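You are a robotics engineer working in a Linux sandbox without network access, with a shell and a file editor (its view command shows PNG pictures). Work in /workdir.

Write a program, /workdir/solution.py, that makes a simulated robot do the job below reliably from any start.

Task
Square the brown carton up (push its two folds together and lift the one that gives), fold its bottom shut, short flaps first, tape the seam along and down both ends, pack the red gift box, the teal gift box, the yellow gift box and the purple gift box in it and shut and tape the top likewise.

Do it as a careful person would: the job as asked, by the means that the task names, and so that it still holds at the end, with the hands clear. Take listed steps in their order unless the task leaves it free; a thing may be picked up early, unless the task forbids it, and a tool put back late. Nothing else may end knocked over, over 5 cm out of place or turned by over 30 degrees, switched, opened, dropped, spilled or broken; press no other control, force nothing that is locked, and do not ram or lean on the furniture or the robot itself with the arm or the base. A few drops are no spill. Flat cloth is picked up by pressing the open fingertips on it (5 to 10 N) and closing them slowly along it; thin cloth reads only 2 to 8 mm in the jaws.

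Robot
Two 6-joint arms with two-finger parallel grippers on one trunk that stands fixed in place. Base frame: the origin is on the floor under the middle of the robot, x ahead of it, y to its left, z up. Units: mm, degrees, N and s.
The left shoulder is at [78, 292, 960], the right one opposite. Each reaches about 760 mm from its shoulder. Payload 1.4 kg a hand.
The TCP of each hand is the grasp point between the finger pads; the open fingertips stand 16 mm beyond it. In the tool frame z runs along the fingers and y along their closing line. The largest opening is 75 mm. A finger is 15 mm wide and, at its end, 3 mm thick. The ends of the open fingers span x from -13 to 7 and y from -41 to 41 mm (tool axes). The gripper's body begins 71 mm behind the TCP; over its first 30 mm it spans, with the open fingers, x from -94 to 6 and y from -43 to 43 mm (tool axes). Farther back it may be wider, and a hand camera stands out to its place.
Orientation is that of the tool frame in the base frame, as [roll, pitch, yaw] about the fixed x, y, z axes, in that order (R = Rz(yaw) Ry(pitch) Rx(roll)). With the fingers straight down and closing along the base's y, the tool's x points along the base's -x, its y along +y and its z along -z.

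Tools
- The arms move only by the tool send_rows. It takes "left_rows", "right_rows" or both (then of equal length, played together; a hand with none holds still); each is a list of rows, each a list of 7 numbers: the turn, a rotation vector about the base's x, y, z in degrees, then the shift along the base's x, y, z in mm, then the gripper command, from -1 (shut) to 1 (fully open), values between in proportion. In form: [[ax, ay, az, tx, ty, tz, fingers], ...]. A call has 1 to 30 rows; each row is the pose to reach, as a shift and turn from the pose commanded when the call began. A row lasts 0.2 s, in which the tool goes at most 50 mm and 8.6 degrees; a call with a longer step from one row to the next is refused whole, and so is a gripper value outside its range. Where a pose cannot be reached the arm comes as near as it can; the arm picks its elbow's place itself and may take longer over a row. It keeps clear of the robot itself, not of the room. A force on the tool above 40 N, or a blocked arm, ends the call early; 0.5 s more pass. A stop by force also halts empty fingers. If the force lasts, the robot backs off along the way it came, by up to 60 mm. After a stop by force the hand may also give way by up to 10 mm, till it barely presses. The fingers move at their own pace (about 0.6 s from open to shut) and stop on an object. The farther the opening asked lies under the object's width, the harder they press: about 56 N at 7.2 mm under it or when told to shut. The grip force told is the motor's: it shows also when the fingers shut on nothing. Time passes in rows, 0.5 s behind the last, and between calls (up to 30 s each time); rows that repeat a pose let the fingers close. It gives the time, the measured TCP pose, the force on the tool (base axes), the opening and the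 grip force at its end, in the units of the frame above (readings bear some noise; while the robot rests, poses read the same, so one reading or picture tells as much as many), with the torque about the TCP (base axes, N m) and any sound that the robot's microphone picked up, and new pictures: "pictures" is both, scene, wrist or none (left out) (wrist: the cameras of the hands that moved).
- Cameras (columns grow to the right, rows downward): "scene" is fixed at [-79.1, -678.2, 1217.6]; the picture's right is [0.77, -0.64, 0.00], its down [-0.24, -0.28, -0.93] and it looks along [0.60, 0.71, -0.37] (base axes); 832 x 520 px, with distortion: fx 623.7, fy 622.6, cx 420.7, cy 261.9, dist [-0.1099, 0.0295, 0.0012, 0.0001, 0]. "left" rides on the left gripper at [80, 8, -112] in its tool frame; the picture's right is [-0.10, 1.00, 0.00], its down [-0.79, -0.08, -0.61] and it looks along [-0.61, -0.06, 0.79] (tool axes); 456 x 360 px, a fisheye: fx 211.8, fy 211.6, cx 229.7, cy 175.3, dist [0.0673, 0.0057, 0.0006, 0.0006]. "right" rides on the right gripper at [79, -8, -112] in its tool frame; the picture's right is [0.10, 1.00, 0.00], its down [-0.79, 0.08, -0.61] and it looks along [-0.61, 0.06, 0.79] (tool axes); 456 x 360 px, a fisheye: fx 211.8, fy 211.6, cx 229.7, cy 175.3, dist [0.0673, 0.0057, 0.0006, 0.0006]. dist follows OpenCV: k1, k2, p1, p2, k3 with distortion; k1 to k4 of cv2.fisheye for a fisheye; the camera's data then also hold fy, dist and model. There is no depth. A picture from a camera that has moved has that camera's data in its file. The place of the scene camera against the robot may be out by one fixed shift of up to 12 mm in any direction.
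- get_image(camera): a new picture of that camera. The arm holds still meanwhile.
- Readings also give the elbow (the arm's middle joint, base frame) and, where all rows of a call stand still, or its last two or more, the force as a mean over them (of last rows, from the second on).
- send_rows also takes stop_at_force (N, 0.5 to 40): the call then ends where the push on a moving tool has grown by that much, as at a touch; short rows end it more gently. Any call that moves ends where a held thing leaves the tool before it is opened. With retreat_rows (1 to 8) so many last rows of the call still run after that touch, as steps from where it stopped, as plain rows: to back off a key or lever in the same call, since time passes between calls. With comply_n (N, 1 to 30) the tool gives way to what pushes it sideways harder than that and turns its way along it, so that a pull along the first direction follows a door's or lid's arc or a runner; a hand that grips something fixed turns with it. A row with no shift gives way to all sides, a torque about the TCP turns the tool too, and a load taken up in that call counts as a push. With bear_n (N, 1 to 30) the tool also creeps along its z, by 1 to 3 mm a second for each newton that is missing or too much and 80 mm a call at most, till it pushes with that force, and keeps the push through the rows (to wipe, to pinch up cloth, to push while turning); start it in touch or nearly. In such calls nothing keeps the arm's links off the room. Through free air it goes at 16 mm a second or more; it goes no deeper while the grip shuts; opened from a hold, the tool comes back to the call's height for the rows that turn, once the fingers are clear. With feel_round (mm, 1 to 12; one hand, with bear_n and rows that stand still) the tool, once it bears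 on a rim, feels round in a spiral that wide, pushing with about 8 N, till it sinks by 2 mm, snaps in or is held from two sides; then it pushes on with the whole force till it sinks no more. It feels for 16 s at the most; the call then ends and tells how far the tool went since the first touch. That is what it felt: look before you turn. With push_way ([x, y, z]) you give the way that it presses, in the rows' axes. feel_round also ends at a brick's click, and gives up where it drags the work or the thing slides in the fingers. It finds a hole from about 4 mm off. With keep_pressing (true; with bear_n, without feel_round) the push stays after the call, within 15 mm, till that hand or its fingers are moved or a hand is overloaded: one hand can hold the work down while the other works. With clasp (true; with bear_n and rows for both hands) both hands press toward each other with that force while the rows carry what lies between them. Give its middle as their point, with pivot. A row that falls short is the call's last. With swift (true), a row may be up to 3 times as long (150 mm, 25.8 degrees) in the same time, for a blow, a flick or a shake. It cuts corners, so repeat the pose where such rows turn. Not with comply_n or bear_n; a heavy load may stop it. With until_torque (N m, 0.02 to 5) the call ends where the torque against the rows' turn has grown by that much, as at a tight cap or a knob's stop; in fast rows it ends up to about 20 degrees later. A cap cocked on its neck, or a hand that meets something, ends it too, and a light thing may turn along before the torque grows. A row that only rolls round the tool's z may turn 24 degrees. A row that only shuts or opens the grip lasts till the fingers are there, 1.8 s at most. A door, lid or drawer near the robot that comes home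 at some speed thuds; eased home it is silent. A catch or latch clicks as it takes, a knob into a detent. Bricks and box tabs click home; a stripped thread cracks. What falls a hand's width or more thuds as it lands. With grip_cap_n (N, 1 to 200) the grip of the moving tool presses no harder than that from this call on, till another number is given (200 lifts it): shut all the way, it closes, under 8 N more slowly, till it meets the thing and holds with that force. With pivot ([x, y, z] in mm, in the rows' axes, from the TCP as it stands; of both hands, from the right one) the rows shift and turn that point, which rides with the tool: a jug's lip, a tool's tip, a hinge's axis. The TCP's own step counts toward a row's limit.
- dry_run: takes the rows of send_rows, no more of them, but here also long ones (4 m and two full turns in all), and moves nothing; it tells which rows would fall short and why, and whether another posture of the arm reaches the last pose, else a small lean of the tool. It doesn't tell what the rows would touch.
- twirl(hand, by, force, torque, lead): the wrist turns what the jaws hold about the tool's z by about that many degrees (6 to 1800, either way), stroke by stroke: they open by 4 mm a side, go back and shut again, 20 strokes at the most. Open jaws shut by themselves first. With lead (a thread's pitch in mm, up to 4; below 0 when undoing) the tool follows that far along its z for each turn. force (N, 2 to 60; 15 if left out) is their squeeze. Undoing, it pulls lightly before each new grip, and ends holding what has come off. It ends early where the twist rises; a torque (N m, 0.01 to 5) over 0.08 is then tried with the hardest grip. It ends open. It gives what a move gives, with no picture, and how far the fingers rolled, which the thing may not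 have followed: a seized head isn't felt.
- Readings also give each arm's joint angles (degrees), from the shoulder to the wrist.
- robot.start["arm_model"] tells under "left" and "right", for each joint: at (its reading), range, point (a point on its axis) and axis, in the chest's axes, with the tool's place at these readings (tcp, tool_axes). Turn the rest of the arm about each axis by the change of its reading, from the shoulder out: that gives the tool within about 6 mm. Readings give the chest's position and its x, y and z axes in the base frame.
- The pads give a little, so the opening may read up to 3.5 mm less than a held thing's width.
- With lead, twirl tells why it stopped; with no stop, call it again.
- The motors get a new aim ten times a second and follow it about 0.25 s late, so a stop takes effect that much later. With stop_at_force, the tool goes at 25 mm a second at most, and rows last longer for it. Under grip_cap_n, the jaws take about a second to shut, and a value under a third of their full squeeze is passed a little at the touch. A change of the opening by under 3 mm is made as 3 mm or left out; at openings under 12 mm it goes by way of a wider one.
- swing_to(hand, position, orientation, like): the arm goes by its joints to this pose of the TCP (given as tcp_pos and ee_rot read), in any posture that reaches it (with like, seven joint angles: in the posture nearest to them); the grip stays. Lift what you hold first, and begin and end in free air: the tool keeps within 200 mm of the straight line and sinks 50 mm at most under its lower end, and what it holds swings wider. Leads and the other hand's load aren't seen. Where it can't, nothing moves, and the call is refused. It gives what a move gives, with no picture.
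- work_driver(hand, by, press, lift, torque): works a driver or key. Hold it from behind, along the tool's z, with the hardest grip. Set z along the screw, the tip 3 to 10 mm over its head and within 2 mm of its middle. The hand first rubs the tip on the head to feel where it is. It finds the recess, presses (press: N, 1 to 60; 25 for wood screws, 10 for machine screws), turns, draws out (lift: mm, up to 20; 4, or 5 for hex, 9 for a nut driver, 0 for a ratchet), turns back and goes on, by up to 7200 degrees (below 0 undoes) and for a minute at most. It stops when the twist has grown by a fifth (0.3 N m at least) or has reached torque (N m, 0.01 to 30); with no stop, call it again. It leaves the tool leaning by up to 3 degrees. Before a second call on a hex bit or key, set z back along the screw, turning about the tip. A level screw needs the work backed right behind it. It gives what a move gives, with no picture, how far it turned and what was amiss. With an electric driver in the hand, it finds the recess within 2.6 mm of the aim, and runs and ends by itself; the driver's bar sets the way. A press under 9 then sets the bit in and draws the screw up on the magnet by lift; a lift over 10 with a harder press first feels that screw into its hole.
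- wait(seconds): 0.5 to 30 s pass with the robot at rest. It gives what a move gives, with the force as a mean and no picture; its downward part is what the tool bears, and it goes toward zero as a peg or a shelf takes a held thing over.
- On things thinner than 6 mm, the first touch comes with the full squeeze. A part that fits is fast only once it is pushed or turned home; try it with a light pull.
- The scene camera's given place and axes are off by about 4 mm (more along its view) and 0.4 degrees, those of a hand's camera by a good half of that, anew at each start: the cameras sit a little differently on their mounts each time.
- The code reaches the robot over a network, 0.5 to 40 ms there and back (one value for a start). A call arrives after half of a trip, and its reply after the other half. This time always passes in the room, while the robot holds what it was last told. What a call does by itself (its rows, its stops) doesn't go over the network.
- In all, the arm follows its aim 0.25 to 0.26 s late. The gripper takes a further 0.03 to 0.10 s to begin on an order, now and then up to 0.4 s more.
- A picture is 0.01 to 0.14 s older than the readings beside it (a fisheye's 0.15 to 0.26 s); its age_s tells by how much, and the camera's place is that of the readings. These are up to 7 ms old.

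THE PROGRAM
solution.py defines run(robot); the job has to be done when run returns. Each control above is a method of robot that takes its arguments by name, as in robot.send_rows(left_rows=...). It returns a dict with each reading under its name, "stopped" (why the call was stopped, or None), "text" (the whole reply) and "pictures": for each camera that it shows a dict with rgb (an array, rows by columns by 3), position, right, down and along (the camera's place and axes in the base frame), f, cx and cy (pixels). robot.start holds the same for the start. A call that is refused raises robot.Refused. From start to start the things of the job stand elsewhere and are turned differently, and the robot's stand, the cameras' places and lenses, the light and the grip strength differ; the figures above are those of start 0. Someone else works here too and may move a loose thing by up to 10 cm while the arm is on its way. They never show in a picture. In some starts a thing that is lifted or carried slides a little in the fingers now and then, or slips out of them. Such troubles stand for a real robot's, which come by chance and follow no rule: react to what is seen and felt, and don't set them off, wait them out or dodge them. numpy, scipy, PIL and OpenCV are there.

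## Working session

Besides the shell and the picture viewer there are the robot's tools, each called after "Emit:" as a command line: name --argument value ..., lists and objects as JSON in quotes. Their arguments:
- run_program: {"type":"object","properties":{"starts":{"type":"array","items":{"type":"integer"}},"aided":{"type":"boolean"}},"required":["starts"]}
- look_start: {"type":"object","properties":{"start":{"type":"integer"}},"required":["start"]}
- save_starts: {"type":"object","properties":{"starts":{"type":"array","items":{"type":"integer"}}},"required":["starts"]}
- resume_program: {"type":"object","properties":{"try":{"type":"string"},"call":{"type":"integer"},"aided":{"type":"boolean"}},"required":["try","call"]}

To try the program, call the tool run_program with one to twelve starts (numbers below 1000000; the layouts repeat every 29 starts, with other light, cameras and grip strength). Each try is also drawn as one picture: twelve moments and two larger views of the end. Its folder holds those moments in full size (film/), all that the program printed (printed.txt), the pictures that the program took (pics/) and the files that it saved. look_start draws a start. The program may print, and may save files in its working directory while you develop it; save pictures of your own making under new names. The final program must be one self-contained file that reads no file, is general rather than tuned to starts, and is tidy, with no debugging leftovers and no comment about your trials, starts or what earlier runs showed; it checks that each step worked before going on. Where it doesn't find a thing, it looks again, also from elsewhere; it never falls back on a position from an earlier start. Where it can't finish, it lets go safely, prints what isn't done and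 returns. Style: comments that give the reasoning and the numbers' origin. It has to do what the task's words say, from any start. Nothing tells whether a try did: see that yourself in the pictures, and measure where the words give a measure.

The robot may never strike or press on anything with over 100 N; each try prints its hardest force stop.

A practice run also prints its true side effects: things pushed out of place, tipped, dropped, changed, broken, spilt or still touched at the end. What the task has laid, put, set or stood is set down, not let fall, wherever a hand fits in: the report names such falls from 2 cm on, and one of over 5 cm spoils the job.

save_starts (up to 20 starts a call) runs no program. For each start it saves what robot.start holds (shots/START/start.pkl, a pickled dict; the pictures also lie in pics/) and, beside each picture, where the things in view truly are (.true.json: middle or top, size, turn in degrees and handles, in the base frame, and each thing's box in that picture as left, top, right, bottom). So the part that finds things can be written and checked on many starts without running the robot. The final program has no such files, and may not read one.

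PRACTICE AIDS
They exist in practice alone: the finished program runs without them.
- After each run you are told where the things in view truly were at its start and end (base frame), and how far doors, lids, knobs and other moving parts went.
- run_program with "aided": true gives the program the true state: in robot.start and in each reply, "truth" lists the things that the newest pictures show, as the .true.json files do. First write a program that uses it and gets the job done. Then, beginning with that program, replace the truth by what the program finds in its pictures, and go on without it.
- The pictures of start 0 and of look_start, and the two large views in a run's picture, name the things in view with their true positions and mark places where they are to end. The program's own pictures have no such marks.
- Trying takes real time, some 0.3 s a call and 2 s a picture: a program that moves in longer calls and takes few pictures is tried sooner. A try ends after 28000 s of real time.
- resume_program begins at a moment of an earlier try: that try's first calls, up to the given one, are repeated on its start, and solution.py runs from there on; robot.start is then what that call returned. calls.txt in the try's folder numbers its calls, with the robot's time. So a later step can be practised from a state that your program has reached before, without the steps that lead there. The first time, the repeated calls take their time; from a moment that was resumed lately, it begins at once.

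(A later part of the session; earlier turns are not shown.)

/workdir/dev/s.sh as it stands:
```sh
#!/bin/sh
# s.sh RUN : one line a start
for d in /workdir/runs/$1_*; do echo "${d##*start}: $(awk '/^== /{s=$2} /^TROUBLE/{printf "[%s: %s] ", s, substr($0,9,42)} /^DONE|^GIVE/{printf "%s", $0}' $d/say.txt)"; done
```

Emit:
run_program --starts '[116,127,128,133,134,138,131]' --aided true

```text
start 116: the program ran to its end; ended at 1219 s after 744 calls; force stops 0; side effects: none; picture: runs/085_start116/film.png
truly, at the start (base frame, mm): brown carton middle [458.0, -33.0, 742.0], turned -75.0 degrees; red gift box middle [521.0, 204.0, 786.0], turned 104.0 degrees; brown carton inside top [415.0, -45.0, 818.0], turned -75.0 degrees; teal gift box middle [502.0, 303.0, 786.0], turned 97.0 degrees; yellow gift box middle [422.0, 186.0, 786.0], turned 99.0 degrees; purple gift box middle [404.0, 285.0, 786.0], turned 106.0 degrees; brown carton left bottom flap middle [366.0, -21.0, 748.0], turned to 0.0 degrees (shut 90.0, open 0.0); brown carton front bottom flap middle [372.0, -56.0, 742.0], turned to 0.0 degrees (shut 90.0, open 0.0); gift board middle [462.0, 244.0, 744.0], turned 101.0 degrees; brown carton left wall middle [448.0, 1.0, 748.0], turned to 2.0 degrees (shut 90.0, open 0.0); brown carton back bottom flap middle [411.0, -201.0, 751.0], turned to 0.0 degrees (shut 90.0, open 0.0); brown carton right bottom flap middle [424.0, -234.0, 744.0], turned to -0.0 degrees (shut 90.0, open 0.0); brown carton back wall middle [497.0, -177.0, 751.0], turned to 178.0 degrees (shut 90.0, open 0.0); brown carton left top flap middle [530.0, 23.0, 748.0], turned to 0.0 degrees (shut 90.0, open 0.0); brown carton front top flap middle [543.0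, -10.0, 742.0], turned to 0.0 degrees (shut 90.0, open 0.0); brown carton right wall middle [506.0, -212.0, 744.0], turned to 2.0 degrees (shut 90.0, open 0.0)
truly, at the end (base frame, mm): brown carton middle [566.0, -98.0, 792.0], turned -59.0 degrees; teal gift box middle [531.0, -117.0, 782.0], turned 31.0 degrees; purple gift box middle [467.0, -161.0, 781.0], turned 122.0 degrees; brown carton back top flap middle [454.0, -171.0, 876.0], turned to 31.6 degrees (shut 90.0, open 0.0); brown carton left top flap middle [464.0, -76.0, 840.0], turned to 88.3 degrees (shut 90.0, open 0.0); brown carton back wall middle [437.0, -182.0, 792.0], turned to 91.8 degrees (shut 90.0, open 0.0); brown carton left wall middle [443.0, -44.0, 792.0], turned to 88.2 degrees (shut 90.0, open 0.0); brown carton front top flap middle [541.0, -113.0, 868.0], turned to 49.4 degrees (shut 90.0, open 0.0); gift board middle [462.0, 244.0, 744.0], turned 101.0 degrees; brown carton back bottom flap middle [470.0, -162.0, 742.0], turned to 90.0 degrees (shut 90.0, open 0.0); brown carton right top flap middle [539.0, -203.0, 838.0], turned to 91.5 degrees (shut 90.0, open 0.0); brown carton right wall middle [560.0, -235.0, 792.0], turned to 88.2 degrees (shut 90.0, open 0.0)
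truly, parts that move: brown carton left bottom flap turns from 90 (shut) to 0 (open) degrees: 0 at the start, 0 to 149.7 on the way, 89.7 at the end; brown carton front bottom flap turns from 90 (shut) to 0 (open) degrees: 0 at the start, -0.7 to 90.3 on the way, 90 at the end; brown carton left wall turns from 90 (shut) to 0 (open) degrees: 2 at the start, 2 to 135 on the way, 88.2 at the end; brown carton back bottom flap turns from 90 (shut) to 0 (open) degrees: 0 at the start, -14.9 to 90.3 on the way, 90 at the end; brown carton right bottom flap turns from 90 (shut) to 0 (open) degrees: -0 at the start, -1 to 147.9 on the way, 89.7 at the end; brown carton back wall turns from 90 (shut) to 0 (open) degrees: 178 at the start, 45 to 178 on the way, 91.8 at the end; brown carton left top flap turns from 90 (shut) to 0 (open) degrees: 0 at the start, 0 to 102 on the way, 88.3 at the end; brown carton front top flap turns from 90 (shut) to 0 (open) degrees: 0 at the start, -13.9 to 90.3 on the way, 49.4 at the end
Trouble: something is in the left hand's way
Trouble: something is in the left hand's way
Trouble: something is in the left hand's way
Trouble: something is in the left hand's way
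Trouble: something is in the right hand's way
Trouble: something is in the left hand's way

start 127: the program ran to its end; ended at 681 s after 388 calls; force stops 0; side effects: none; picture: runs/085_start127/film.png
truly, at the start (base frame, mm): red gift box middle [494.0, 54.0, 786.0], turned 10.0 degrees; brown carton inside top [486.0, -130.0, 818.0], turned -100.0 degrees; teal gift box middle [593.0, 66.0, 786.0], turned 3.0 degrees; yellow gift box middle [482.0, 153.0, 786.0], turned 5.0 degrees; purple gift box middle [581.0, 165.0, 786.0], turned 12.0 degrees; brown carton front bottom flap middle [442.0, -123.0, 742.0], turned to 0.0 degrees (shut 90.0, open 0.0); brown carton left bottom flap middle [452.0, -89.0, 748.0], turned to 0.0 degrees (shut 90.0, open 0.0); brown carton back bottom flap middle [417.0, -271.0, 751.0], turned to 0.0 degrees (shut 90.0, open 0.0); brown carton right bottom flap middle [415.0, -306.0, 744.0], turned to -0.0 degrees (shut 90.0, open 0.0); brown carton left wall middle [536.0, -103.0, 748.0], turned to 2.0 degrees (shut 90.0, open 0.0); gift board middle [537.0, 110.0, 744.0], turned 7.0 degrees; brown carton back wall middle [505.0, -286.0, 751.0], turned to 178.0 degrees (shut 90.0, open 0.0); brown carton right wall middle [499.0, -320.0, 744.0], turned to 2.0 degrees (shut 90.0, open 0.0); brown carton left top flap middle [619.0, -117.0, 748.0], turned to 0.0 degrees (shut 90.0, open 0.0); brown carton front top flap middle [617.0, -153.0, 742.0], turned to 0.0 degrees (shut 90.0, open 0.0); brown carton back top flap middle [592.0, -300.0, 751.0], turned to 0.0 degrees (shut 90.0, open 0.0)
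truly, at the end (base frame, mm): brown carton middle [414.0, -165.0, 866.0], turned -58.0 degrees; red gift box middle [524.0, 63.0, 786.0], turned 18.0 degrees; brown carton inside top [479.0, -124.0, 911.0], turned -58.0 degrees; teal gift box middle [621.0, 89.0, 786.0], turned 11.0 degrees; yellow gift box middle [499.0, 159.0, 786.0], turned 13.0 degrees; purple gift box middle [595.0, 185.0, 786.0], turned 20.0 degrees; brown carton front bottom flap middle [429.0, -156.0, 951.0], turned to 26.6 degrees (shut 90.0, open 0.0); brown carton left bottom flap middle [441.0, -59.0, 911.0], turned to 93.2 degrees (shut 90.0, open 0.0); brown carton left wall middle [420.0, -27.0, 866.0], turned to 91.5 degrees (shut 90.0, open 0.0); brown carton back bottom flap middle [520.0, -95.0, 944.0], turned to 44.9 degrees (shut 90.0, open 0.0); brown carton front top flap middle [414.0, -165.0, 778.0], turned to -0.9 degrees (shut 90.0, open 0.0); brown carton right bottom flap middle [516.0, -186.0, 912.0], turned to 91.1 degrees (shut 90.0, open 0.0); brown carton left top flap middle [419.0, -27.0, 782.0], turned to -0.9 degrees (shut 90.0, open 0.0); brown carton back wall middle [543.0, -80.0, 866.0], turned to 88.5 degrees (shut 90.0, open 0.0); brown carton right wall middle [537.0, -218.0, 866.0], turned to 91.5 degrees (shut 90.0, open 0.0); brown carton right top flap middle [537.0, -218.0, 782.0], turned to 0.0 degrees (shut 90.0, open 0.0)
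truly, parts that move: brown carton front bottom flap turns from 90 (shut) to 0 (open) degrees: 0 at the start, -0.6 to 52.2 on the way, 26.6 at the end; brown carton left bottom flap turns from 90 (shut) to 0 (open) degrees: 0 at the start, 0 to 154.8 on the way, 93.2 at the end; brown carton back bottom flap turns from 90 (shut) to 0 (open) degrees: 0 at the start, -11.4 to 83.4 on the way, 44.9 at the end; brown carton right bottom flap turns from 90 (shut) to 0 (open) degrees: -0 at the start, -2.6 to 151.6 on the way, 91.1 at the end; brown carton left wall turns from 90 (shut) to 0 (open) degrees: 2 at the start, 2 to 135 on the way, 91.5 at the end; brown carton back wall turns from 90 (shut) to 0 (open) degrees: 178 at the start, 45 to 178 on the way, 88.5 at the end; brown carton right wall turns from 90 (shut) to 0 (open) degrees: 2 at the start, 2 to 135 on the way, 91.5 at the end; brown carton left top flap turns from 90 (shut) to 0 (open) degrees: 0 at the start, -0.9 to 0 on the way, -0.9 at the end
Trouble: a move was cut short: stopped in row 5 (left hand): the arm was blocked (hand on something outside); the commanded pose is now the measured one
Trouble: something is in the right hand's way
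Trouble: something is in the right hand's way
Trouble: something is in the right hand's way
Trouble: something is in the right hand's way

start 128: the program ran to its end; ended at 1111 s after 602 calls; force stops 0; side effects: none; picture: runs/085_start128/film.png
truly, at the start (base frame, mm): brown carton middle [403.0, -191.0, 742.0], turned -79.0 degrees; red gift box middle [380.0, 2.0, 786.0], turned 3.0 degrees; brown carton inside top [359.0, -200.0, 818.0], turned -79.0 degrees; teal gift box middle [480.0, 2.0, 786.0], turned -4.0 degrees; yellow gift box middle [380.0, 102.0, 786.0], turned -2.0 degrees; purple gift box middle [480.0, 102.0, 786.0], turned 5.0 degrees; brown carton left bottom flap middle [313.0, -173.0, 748.0], turned to 0.0 degrees (shut 90.0, open 0.0); gift board middle [430.0, 52.0, 744.0], turned 0.0 degrees; brown carton front bottom flap middle [316.0, -208.0, 742.0], turned to 0.0 degrees (shut 90.0, open 0.0); brown carton left wall middle [396.0, -157.0, 748.0], turned to 2.0 degrees (shut 90.0, open 0.0); brown carton back bottom flap middle [345.0, -355.0, 751.0], turned to 0.0 degrees (shut 90.0, open 0.0); brown carton left top flap middle [480.0, -140.0, 748.0], turned to 0.0 degrees (shut 90.0, open 0.0); brown carton back wall middle [432.0, -338.0, 751.0], turned to 178.0 degrees (shut 90.0, open 0.0); brown carton front top flap middle [490.0, -174.0, 742.0], turned to 0.0 degrees (shut 90.0, open 0.0); brown carton right bottom flap middle [355.0, -389.0, 744.0], turned to -0.0 degrees (shut 90.0, open 0.0); brown carton right wall middle [439.0, -373.0, 744.0], turned to 2.0 degrees (shut 90.0, open 0.0)
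truly, at the end (base frame, mm): brown carton middle [390.0, -265.0, 866.0], turned -50.0 degrees; red gift box middle [380.0, 2.0, 786.0], turned 3.0 degrees; brown carton inside top [449.0, -216.0, 911.0], turned -50.0 degrees; teal gift box middle [480.0, 2.0, 786.0], turned -4.0 degrees; yellow gift box middle [380.0, 102.0, 786.0], turned -2.0 degrees; purple gift box middle [480.0, 102.0, 786.0], turned 5.0 degrees; brown carton left bottom flap middle [402.0, -158.0, 910.0], turned to 94.1 degrees (shut 90.0, open 0.0); brown carton left wall middle [378.0, -129.0, 866.0], turned to 90.5 degrees (shut 90.0, open 0.0); brown carton front bottom flap middle [391.0, -265.0, 955.0], turned to 0.4 degrees (shut 90.0, open 0.0); brown carton left top flap middle [377.0, -129.0, 782.0], turned to -0.4 degrees (shut 90.0, open 0.0); brown carton back bottom flap middle [508.0, -166.0, 955.0], turned to -0.5 degrees (shut 90.0, open 0.0); brown carton back wall middle [508.0, -166.0, 866.0], turned to 89.5 degrees (shut 90.0, open 0.0); brown carton right bottom flap middle [496.0, -272.0, 913.0], turned to 89.9 degrees (shut 90.0, open 0.0); brown carton front top flap middle [391.0, -265.0, 778.0], turned to 0.6 degrees (shut 90.0, open 0.0); brown carton back top flap middle [507.0, -166.0, 778.0], turned to 0.6 degrees (shut 90.0, open 0.0); gift board middle [430.0, 52.0, 744.0], turned 0.0 degrees
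truly, parts that move: brown carton left bottom flap turns from 90 (shut) to 0 (open) degrees: 0 at the start, -0.1 to 155.6 on the way, 94.1 at the end; brown carton front bottom flap turns from 90 (shut) to 0 (open) degrees: 0 at the start, -1.6 to 0.4 on the way, 0.4 at the end; brown carton left wall turns from 90 (shut) to 0 (open) degrees: 2 at the start, 2 to 135 on the way, 90.5 at the end; brown carton back bottom flap turns from 90 (shut) to 0 (open) degrees: 0 at the start, -13.5 to 11.2 on the way, -0.5 at the end; brown carton left top flap turns from 90 (shut) to 0 (open) degrees: 0 at the start, -0.4 to 0.1 on the way, -0.4 at the end; brown carton back wall turns from 90 (shut) to 0 (open) degrees: 178 at the start, 45 to 178 on the way, 89.5 at the end; brown carton front top flap turns from 90 (shut) to 0 (open) degrees: 0 at the start, 0 to 3.3 on the way, 0.6 at the end; brown carton right bottom flap turns from 90 (shut) to 0 (open) degrees: -0 at the start, -4.1 to 148.8 on the way, 89.9 at the end
Trouble: a move was cut short: left hand out of reach, approached as far as the arm can
Trouble: a move was cut short: left hand out of reach, approached as far as the arm can
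Trouble: a move was cut short: left hand out of reach, approached as far as the arm can
Trouble: a move was cut short: left hand out of reach, approached as far as the arm can
Trouble: a move was cut short: left hand out of reach, approached as far as the arm can
Trouble: a move was cut short: left hand out of reach, approached as far as the arm can

start 133: the program ran to its end; ended at 637 s after 363 calls; force stops 0; side effects: none; picture: runs/085_start133/film.png
truly, at the start (base frame, mm): red gift box middle [464.0, 45.0, 786.0], turned -1.0 degrees; brown carton inside top [452.0, -141.0, 818.0], turned -91.0 degrees; teal gift box middle [564.0, 37.0, 786.0], turned -8.0 degrees; yellow gift box middle [472.0, 145.0, 786.0], turned -6.0 degrees; purple gift box middle [572.0, 137.0, 786.0], turned 1.0 degrees; brown carton front bottom flap middle [408.0, -140.0, 742.0], turned to 0.0 degrees (shut 90.0, open 0.0); brown carton left bottom flap middle [412.0, -105.0, 748.0], turned to 0.0 degrees (shut 90.0, open 0.0); gift board middle [518.0, 91.0, 744.0], turned -4.0 degrees; brown carton back bottom flap middle [406.0, -290.0, 751.0], turned to 0.0 degrees (shut 90.0, open 0.0); brown carton right bottom flap middle [409.0, -325.0, 744.0], turned to -0.0 degrees (shut 90.0, open 0.0); brown carton left wall middle [497.0, -107.0, 748.0], turned to 2.0 degrees (shut 90.0, open 0.0); brown carton back wall middle [494.0, -292.0, 751.0], turned to 178.0 degrees (shut 90.0, open 0.0); brown carton right wall middle [494.0, -327.0, 744.0], turned to 2.0 degrees (shut 90.0, open 0.0); brown carton left top flap middle [582.0, -108.0, 748.0], turned to 0.0 degrees (shut 90.0, open 0.0); brown carton front top flap middle [585.0, -143.0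, 742.0], turned to 0.0 degrees (shut 90.0, open 0.0); brown carton back top flap middle [583.0, -293.0, 751.0], turned to 0.0 degrees (shut 90.0, open 0.0)
truly, at the end (base frame, mm): brown carton middle [382.0, -179.0, 866.0], turned -59.0 degrees; red gift box middle [467.0, 51.0, 786.0], turned -1.0 degrees; brown carton inside top [447.0, -140.0, 911.0], turned -59.0 degrees; yellow gift box middle [474.0, 151.0, 786.0], turned -6.0 degrees; purple gift box middle [573.0, 143.0, 786.0], turned 1.0 degrees; brown carton front bottom flap middle [398.0, -169.0, 950.0], turned to 29.7 degrees (shut 90.0, open 0.0); brown carton left bottom flap middle [409.0, -73.0, 913.0], turned to 90.8 degrees (shut 90.0, open 0.0); brown carton left wall middle [388.0, -41.0, 866.0], turned to 92.4 degrees (shut 90.0, open 0.0); brown carton back bottom flap middle [487.0, -108.0, 944.0], turned to 44.8 degrees (shut 90.0, open 0.0); brown carton right bottom flap middle [482.0, -201.0, 914.0], turned to 88.7 degrees (shut 90.0, open 0.0); brown carton left top flap middle [389.0, -42.0, 782.0], turned to 1.4 degrees (shut 90.0, open 0.0); brown carton front top flap middle [382.0, -179.0, 778.0], turned to 0.3 degrees (shut 90.0, open 0.0); brown carton back wall middle [510.0, -95.0, 866.0], turned to 87.6 degrees (shut 90.0, open 0.0); brown carton right wall middle [503.0, -233.0, 866.0], turned to 92.4 degrees (shut 90.0, open 0.0); brown carton right top flap middle [503.0, -233.0, 782.0], turned to -0.0 degrees (shut 90.0, open 0.0); gift board middle [520.0, 98.0, 744.0], turned -4.0 degrees
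truly, parts that move: brown carton front bottom flap turns from 90 (shut) to 0 (open) degrees: 0 at the start, -0.7 to 57.5 on the way, 29.7 at the end; brown carton left bottom flap turns from 90 (shut) to 0 (open) degrees: 0 at the start, 0 to 151.1 on the way, 90.8 at the end; brown carton back bottom flap turns from 90 (shut) to 0 (open) degrees: 0 at the start, -11.1 to 83.7 on the way, 44.8 at the end; brown carton right bottom flap turns from 90 (shut) to 0 (open) degrees: -0 at the start, -2.6 to 147.4 on the way, 88.7 at the end; brown carton left wall turns from 90 (shut) to 0 (open) degrees: 2 at the start, 2 to 135 on the way, 92.4 at the end; brown carton back wall turns from 90 (shut) to 0 (open) degrees: 178 at the start, 45 to 178 on the way, 87.6 at the end; brown carton right wall turns from 90 (shut) to 0 (open) degrees: 2 at the start, 2 to 135 on the way, 92.4 at the end; brown carton left top flap turns from 90 (shut) to 0 (open) degrees: 0 at the start, 0 to 2.3 on the way, 1.4 at the end
Trouble: a move was cut short: stopped in row 4 (left hand): the arm was blocked (hand on something outside); the commanded pose is now the measured one
Trouble: something is in the right hand's way
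Trouble: something is in the right hand's way

start 134: the program ran to its end; ended at 622 s after 363 calls; force stops 0; side effects: none; picture: runs/085_start134/film.png
truly, at the start (base frame, mm): brown carton middle [512.0, -90.0, 742.0], turned -83.0 degrees; red gift box middle [557.0, 249.0, 786.0], turned -100.0 degrees; brown carton inside top [468.0, -95.0, 818.0], turned -83.0 degrees; teal gift box middle [534.0, 152.0, 786.0], turned -107.0 degrees; yellow gift box middle [654.0, 226.0, 786.0], turned -105.0 degrees; purple gift box middle [631.0, 128.0, 786.0], turned -98.0 degrees; brown carton left bottom flap middle [424.0, -65.0, 748.0], turned to 0.0 degrees (shut 90.0, open 0.0); brown carton front bottom flap middle [424.0, -100.0, 742.0], turned to 0.0 degrees (shut 90.0, open 0.0); brown carton left wall middle [508.0, -55.0, 748.0], turned to 2.0 degrees (shut 90.0, open 0.0); brown carton back bottom flap middle [441.0, -249.0, 751.0], turned to 0.0 degrees (shut 90.0, open 0.0); gift board middle [594.0, 189.0, 744.0], turned -103.0 degrees; brown carton back wall middle [529.0, -239.0, 751.0], turned to 178.0 degrees (shut 90.0, open 0.0); brown carton left top flap middle [593.0, -45.0, 748.0], turned to 0.0 degrees (shut 90.0, open 0.0); brown carton front top flap middle [600.0, -80.0, 742.0], turned to 0.0 degrees (shut 90.0, open 0.0)
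truly, at the end (base frame, mm): brown carton middle [437.0, -175.0, 866.0], turned -89.0 degrees; red gift box middle [557.0, 249.0, 786.0], turned -100.0 degrees; brown carton inside top [513.0, -173.0, 911.0], turned -89.0 degrees; teal gift box middle [534.0, 152.0, 786.0], turned -107.0 degrees; yellow gift box middle [654.0, 226.0, 786.0], turned -105.0 degrees; purple gift box middle [631.0, 128.0, 786.0], turned -98.0 degrees; brown carton front bottom flap middle [452.0, -174.0, 952.0], turned to 23.8 degrees (shut 90.0, open 0.0); brown carton left bottom flap middle [513.0, -96.0, 911.0], turned to 92.8 degrees (shut 90.0, open 0.0); brown carton left wall middle [511.0, -58.0, 866.0], turned to 92.3 degrees (shut 90.0, open 0.0); brown carton front top flap middle [436.0, -175.0, 778.0], turned to -0.6 degrees (shut 90.0, open 0.0); brown carton right bottom flap middle [513.0, -243.0, 914.0], turned to 89.2 degrees (shut 90.0, open 0.0); brown carton back bottom flap middle [568.0, -165.0, 949.0], turned to 34.8 degrees (shut 90.0, open 0.0); brown carton right wall middle [516.0, -282.0, 866.0], turned to 92.3 degrees (shut 90.0, open 0.0); brown carton left top flap middle [511.0, -58.0, 782.0], turned to -0.2 degrees (shut 90.0, open 0.0); brown carton back wall middle [590.0, -165.0, 866.0], turned to 87.7 degrees (shut 90.0, open 0.0); brown carton right top flap middle [516.0, -281.0, 782.0], turned to 0.5 degrees (shut 90.0, open 0.0)
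truly, parts that move: brown carton left bottom flap turns from 90 (shut) to 0 (open) degrees: 0 at the start, 0 to 154 on the way, 92.8 at the end; brown carton front bottom flap turns from 90 (shut) to 0 (open) degrees: 0 at the start, -1.4 to 47.1 on the way, 23.8 at the end; brown carton left wall turns from 90 (shut) to 0 (open) degrees: 2 at the start, 2 to 134.2 on the way, 92.3 at the end; brown carton back bottom flap turns from 90 (shut) to 0 (open) degrees: 0 at the start, -16.9 to 67.4 on the way, 34.8 at the end; brown carton back wall turns from 90 (shut) to 0 (open) degrees: 178 at the start, 45.8 to 178 on the way, 87.7 at the end; brown carton left top flap turns from 90 (shut) to 0 (open) degrees: 0 at the start, -0.3 to 0 on the way, -0.2 at the end; brown carton front top flap turns from 90 (shut) to 0 (open) degrees: 0 at the start, -6.6 to 2.5 on the way, -0.6 at the end; brown carton back top flap turns from 90 (shut) to 0 (open) degrees: 0 at the start, -0.2 to 6.8 on the way, 6.8 at the end
Trouble: a move was cut short: stopped in row 6 (left hand): the arm was blocked (hand on something outside); the commanded pose is now the measured one
Trouble: something is in the left hand's way
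Trouble: a move was cut short: stopped in row 5 (left hand): the arm was blocked (hand on something outside); the commanded pose is now the measured one
Trouble: a move was cut short: stopped in row 5 (left hand): the arm was blocked (hand on something outside); the commanded pose is now the measured one
Trouble: something is in the left hand's way

start 138: the program ran to its end; ended at 523 s after 292 calls; force stops 0; side effects: none; picture: runs/085_start138/film.png
truly, at the start (base frame, mm): red gift box middle [545.0, 194.0, 786.0], turned 166.0 degrees; brown carton inside top [466.0, -113.0, 818.0], turned -106.0 degrees; teal gift box middle [449.0, 224.0, 786.0], turned 159.0 degrees; yellow gift box middle [515.0, 99.0, 786.0], turned 161.0 degrees; purple gift box middle [419.0, 129.0, 786.0], turned 168.0 degrees; brown carton front bottom flap middle [423.0, -101.0, 742.0], turned to 0.0 degrees (shut 90.0, open 0.0); brown carton left bottom flap middle [437.0, -68.0, 748.0], turned to 0.0 degrees (shut 90.0, open 0.0); gift board middle [482.0, 162.0, 744.0], turned 163.0 degrees; brown carton back bottom flap middle [383.0, -245.0, 751.0], turned to 0.0 degrees (shut 90.0, open 0.0); brown carton left wall middle [518.0, -91.0, 748.0], turned to 2.0 degrees (shut 90.0, open 0.0); brown carton back wall middle [468.0, -269.0, 751.0], turned to 178.0 degrees (shut 90.0, open 0.0); brown carton left top flap middle [600.0, -114.0, 748.0], turned to 0.0 degrees (shut 90.0, open 0.0); brown carton front top flap middle [594.0, -149.0, 742.0], turned to 0.0 degrees (shut 90.0, open 0.0); brown carton back top flap middle [554.0, -293.0, 751.0], turned to 0.0 degrees (shut 90.0, open 0.0)
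truly, at the end (base frame, mm): brown carton middle [393.0, -198.0, 866.0], turned -50.0 degrees; red gift box middle [545.0, 194.0, 786.0], turned 166.0 degrees; brown carton inside top [451.0, -148.0, 911.0], turned -50.0 degrees; teal gift box middle [449.0, 224.0, 786.0], turned 159.0 degrees; yellow gift box middle [515.0, 99.0, 786.0], turned 161.0 degrees; purple gift box middle [419.0, 129.0, 786.0], turned 168.0 degrees; brown carton left bottom flap middle [404.0, -91.0, 913.0], turned to 90.8 degrees (shut 90.0, open 0.0); brown carton front bottom flap middle [410.0, -183.0, 948.0], turned to 36.3 degrees (shut 90.0, open 0.0); brown carton left wall middle [379.0, -62.0, 866.0], turned to 90.3 degrees (shut 90.0, open 0.0); brown carton back bottom flap middle [486.0, -117.0, 940.0], turned to 52.3 degrees (shut 90.0, open 0.0); brown carton left top flap middle [379.0, -62.0, 782.0], turned to 0.0 degrees (shut 90.0, open 0.0); brown carton right bottom flap middle [499.0, -204.0, 915.0], turned to 87.7 degrees (shut 90.0, open 0.0); brown carton front top flap middle [393.0, -197.0, 778.0], turned to 1.0 degrees (shut 90.0, open 0.0); brown carton back wall middle [509.0, -97.0, 866.0], turned to 89.7 degrees (shut 90.0, open 0.0); brown carton right wall middle [524.0, -233.0, 866.0], turned to 90.3 degrees (shut 90.0, open 0.0); brown carton back top flap middle [509.0, -98.0, 778.0], turned to 0.7 degrees (shut 90.0, open 0.0)
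truly, parts that move: brown carton front bottom flap turns from 90 (shut) to 0 (open) degrees: 0 at the start, -1.5 to 67.8 on the way, 36.3 at the end; brown carton left bottom flap turns from 90 (shut) to 0 (open) degrees: 0 at the start, 0 to 150.7 on the way, 90.8 at the end; brown carton back bottom flap turns from 90 (shut) to 0 (open) degrees: 0 at the start, -11.3 to 90.3 on the way, 52.3 at the end; brown carton left wall turns from 90 (shut) to 0 (open) degrees: 2 at the start, 2 to 135 on the way, 90.3 at the end; brown carton back wall turns from 90 (shut) to 0 (open) degrees: 178 at the start, 45 to 178 on the way, 89.7 at the end; brown carton left top flap turns from 90 (shut) to 0 (open) degrees: 0 at the start, 0 to 0 on the way, 0 at the end; brown carton front top flap turns from 90 (shut) to 0 (open) degrees: 0 at the start, -7.7 to 1 on the way, 1 at the end; brown carton back top flap turns from 90 (shut) to 0 (open) degrees: 0 at the start, 0 to 13.7 on the way, 0.7 at the end
Trouble: something is in the right hand's way
Trouble: a move was cut short: left hand out of reach, approached as far as the arm can
Trouble: a move was cut short: left hand out of reach, approached as far as the arm can
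Trouble: a move was cut short: left hand out of reach, approached as far as the arm can

start 131: the program ran to its end; ended at 615 s after 355 calls; force stops 0; side effects: none; picture: runs/085_start131/film.png
truly, at the start (base frame, mm): red gift box middle [477.0, 124.0, 786.0], turned -87.0 degrees; brown carton inside top [449.0, -191.0, 818.0], turned -90.0 degrees; teal gift box middle [478.0, 24.0, 786.0], turned -94.0 degrees; yellow gift box middle [577.0, 125.0, 786.0], turned -92.0 degrees; purple gift box middle [578.0, 25.0, 786.0], turned -85.0 degrees; brown carton front bottom flap middle [405.0, -192.0, 742.0], turned to 0.0 degrees (shut 90.0, open 0.0); brown carton left bottom flap middle [409.0, -156.0, 748.0], turned to 0.0 degrees (shut 90.0, open 0.0); brown carton back bottom flap middle [405.0, -341.0, 751.0], turned to 0.0 degrees (shut 90.0, open 0.0); brown carton left wall middle [494.0, -156.0, 748.0], turned to 2.0 degrees (shut 90.0, open 0.0); brown carton back wall middle [494.0, -341.0, 751.0], turned to 178.0 degrees (shut 90.0, open 0.0); gift board middle [527.0, 74.0, 744.0], turned -90.0 degrees; brown carton left top flap middle [578.0, -156.0, 748.0], turned to 0.0 degrees (shut 90.0, open 0.0); brown carton front top flap middle [583.0, -191.0, 742.0], turned to 0.0 degrees (shut 90.0, open 0.0); brown carton back top flap middle [583.0, -341.0, 751.0], turned to 0.0 degrees (shut 90.0, open 0.0)
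truly, at the end (base frame, mm): brown carton middle [427.0, -186.0, 866.0], turned -61.0 degrees; red gift box middle [481.0, 133.0, 786.0], turned -88.0 degrees; brown carton inside top [493.0, -149.0, 911.0], turned -61.0 degrees; teal gift box middle [479.0, 33.0, 786.0], turned -95.0 degrees; yellow gift box middle [581.0, 131.0, 786.0], turned -93.0 degrees; purple gift box middle [578.0, 31.0, 786.0], turned -86.0 degrees; brown carton front bottom flap middle [441.0, -179.0, 952.0], turned to 24.9 degrees (shut 90.0, open 0.0); brown carton left bottom flap middle [458.0, -85.0, 911.0], turned to 92.7 degrees (shut 90.0, open 0.0); brown carton left wall middle [439.0, -51.0, 866.0], turned to 89.8 degrees (shut 90.0, open 0.0); brown carton back bottom flap middle [537.0, -125.0, 944.0], turned to 46.1 degrees (shut 90.0, open 0.0); brown carton front top flap middle [426.0, -187.0, 778.0], turned to -0.9 degrees (shut 90.0, open 0.0); brown carton left top flap middle [440.0, -52.0, 782.0], turned to 1.9 degrees (shut 90.0, open 0.0); brown carton right bottom flap middle [530.0, -213.0, 912.0], turned to 92.0 degrees (shut 90.0, open 0.0); brown carton back wall middle [561.0, -111.0, 866.0], turned to 90.2 degrees (shut 90.0, open 0.0); brown carton right wall middle [548.0, -246.0, 866.0], turned to 89.8 degrees (shut 90.0, open 0.0); brown carton back top flap middle [560.0, -112.0, 778.0], turned to 1.2 degrees (shut 90.0, open 0.0)
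truly, parts that move: brown carton front bottom flap turns from 90 (shut) to 0 (open) degrees: 0 at the start, -0.8 to 52 on the way, 24.9 at the end; brown carton left bottom flap turns from 90 (shut) to 0 (open) degrees: 0 at the start, 0 to 154.1 on the way, 92.7 at the end; brown carton back bottom flap turns from 90 (shut) to 0 (open) degrees: 0 at the start, -15.6 to 84.5 on the way, 46.1 at the end; brown carton left wall turns from 90 (shut) to 0 (open) degrees: 2 at the start, 2 to 135 on the way, 89.8 at the end; brown carton back wall turns from 90 (shut) to 0 (open) degrees: 178 at the start, 45 to 178 on the way, 90.2 at the end; brown carton left top flap turns from 90 (shut) to 0 (open) degrees: 0 at the start, 0 to 3 on the way, 1.9 at the end; brown carton front top flap turns from 90 (shut) to 0 (open) degrees: 0 at the start, -8.4 to 4.4 on the way, -0.9 at the end; brown carton back top flap turns from 90 (shut) to 0 (open) degrees: 0 at the start, 0 to 14.5 on the way, 1.2 at the end
Trouble: something is in the left hand's way
Trouble: something is in the right hand's way
Trouble: something is in the right hand's way
Trouble: something is in the right hand's way
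Trouble: something is in the left hand's way
```

```bash
cd /workdir; ls; wc -l src/*; ls dev | head -100
```

```text
dev
pics
runs
shots
solution.py
src
start0
   323 src/a_geometry.py
   288 src/b_motion.py
   140 src/c_things.py
   301 src/d_vision.py
   284 src/e_eyes.py
   992 src/f_steps.py
  2328 total
__pycache__
all.py
all.txt
base.py
build.py
cal_13.pkl
cal_20.pkl
calfit.py
calfit2.py
col.py
crop.py
ed.py
em.py
em2.py
em3.py
em4.py
end.py
exp.py
exp_main.py
exp_self.py
f.sh
fake.py
gs.py
gs2.py
gs3.py
gs4.py
gunkin.py
harness.py
job.py
kin.py
l.sh
lay.py
layouts.pkl
layouts.py
lib.py
m0.png
m1.png
m2.png
map.py
mont.py
obs_065_start18.pkl
obs_065_start20.pkl
obs_066_start4.pkl
ov.py
overlay.py
pic.py
pk.py
plan.py
prof.py
rig0.py
rig1.py
s.sh
snap
snap.py
some.py
some2.py
src_v1
src_v2
src_v3
src_v4
st
states
sv.py
t.sh
t1.py
t10.py
t11.py
t12.py
t13.py
t14.py
t15.py
t16.py
t17.py
t18.py
t19.py
t2.py
t3.py
t4.py
t5.py
t6.py
t7.py
t8.py
t9.py
top.py
truecam.py
vw.py
w.py
wide.py
z.png
```

```bash
cd /workdir; dev/s.sh 085 2>&1 | cut -c1-220 | head -120
```

```text
116: [top: something is in the left hand's way] [toplong: something is in the left hand's way] [toplong: something is in the left hand's way] [toplong: something is in the left hand's way] [toplong: something is in the r
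127: [long: a move was cut short: stopped in row 5 (le] [long: something is in the right hand's way] [long: something is in the right hand's way] [long: something is in the right hand's way] [long: something is in the ri
128: [square: a move was cut short: left hand out of rea] [long: a move was cut short: left hand out of rea] [long: a move was cut short: left hand out of rea] [long: a move was cut short: left hand out of rea] [long: a 
131: [long: something is in the left hand's way] [long: something is in the right hand's way] [long: something is in the right hand's way] [long: something is in the right hand's way] [long: something is in the left hand
133: [long: a move was cut short: stopped in row 4 (le] [long: something is in the right hand's way] [long: something is in the right hand's way] GIVE UP too many tries
134: [long: a move was cut short: stopped in row 6 (le] [long: something is in the left hand's way] [long: a move was cut short: stopped in row 5 (le] [long: a move was cut short: stopped in row 5 (le] [long: something i
138: [long: something is in the right hand's way] [long: a move was cut short: left hand out of rea] [long: a move was cut short: left hand out of rea] [long: a move was cut short: left hand out of rea] GIVE UP too many 
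```

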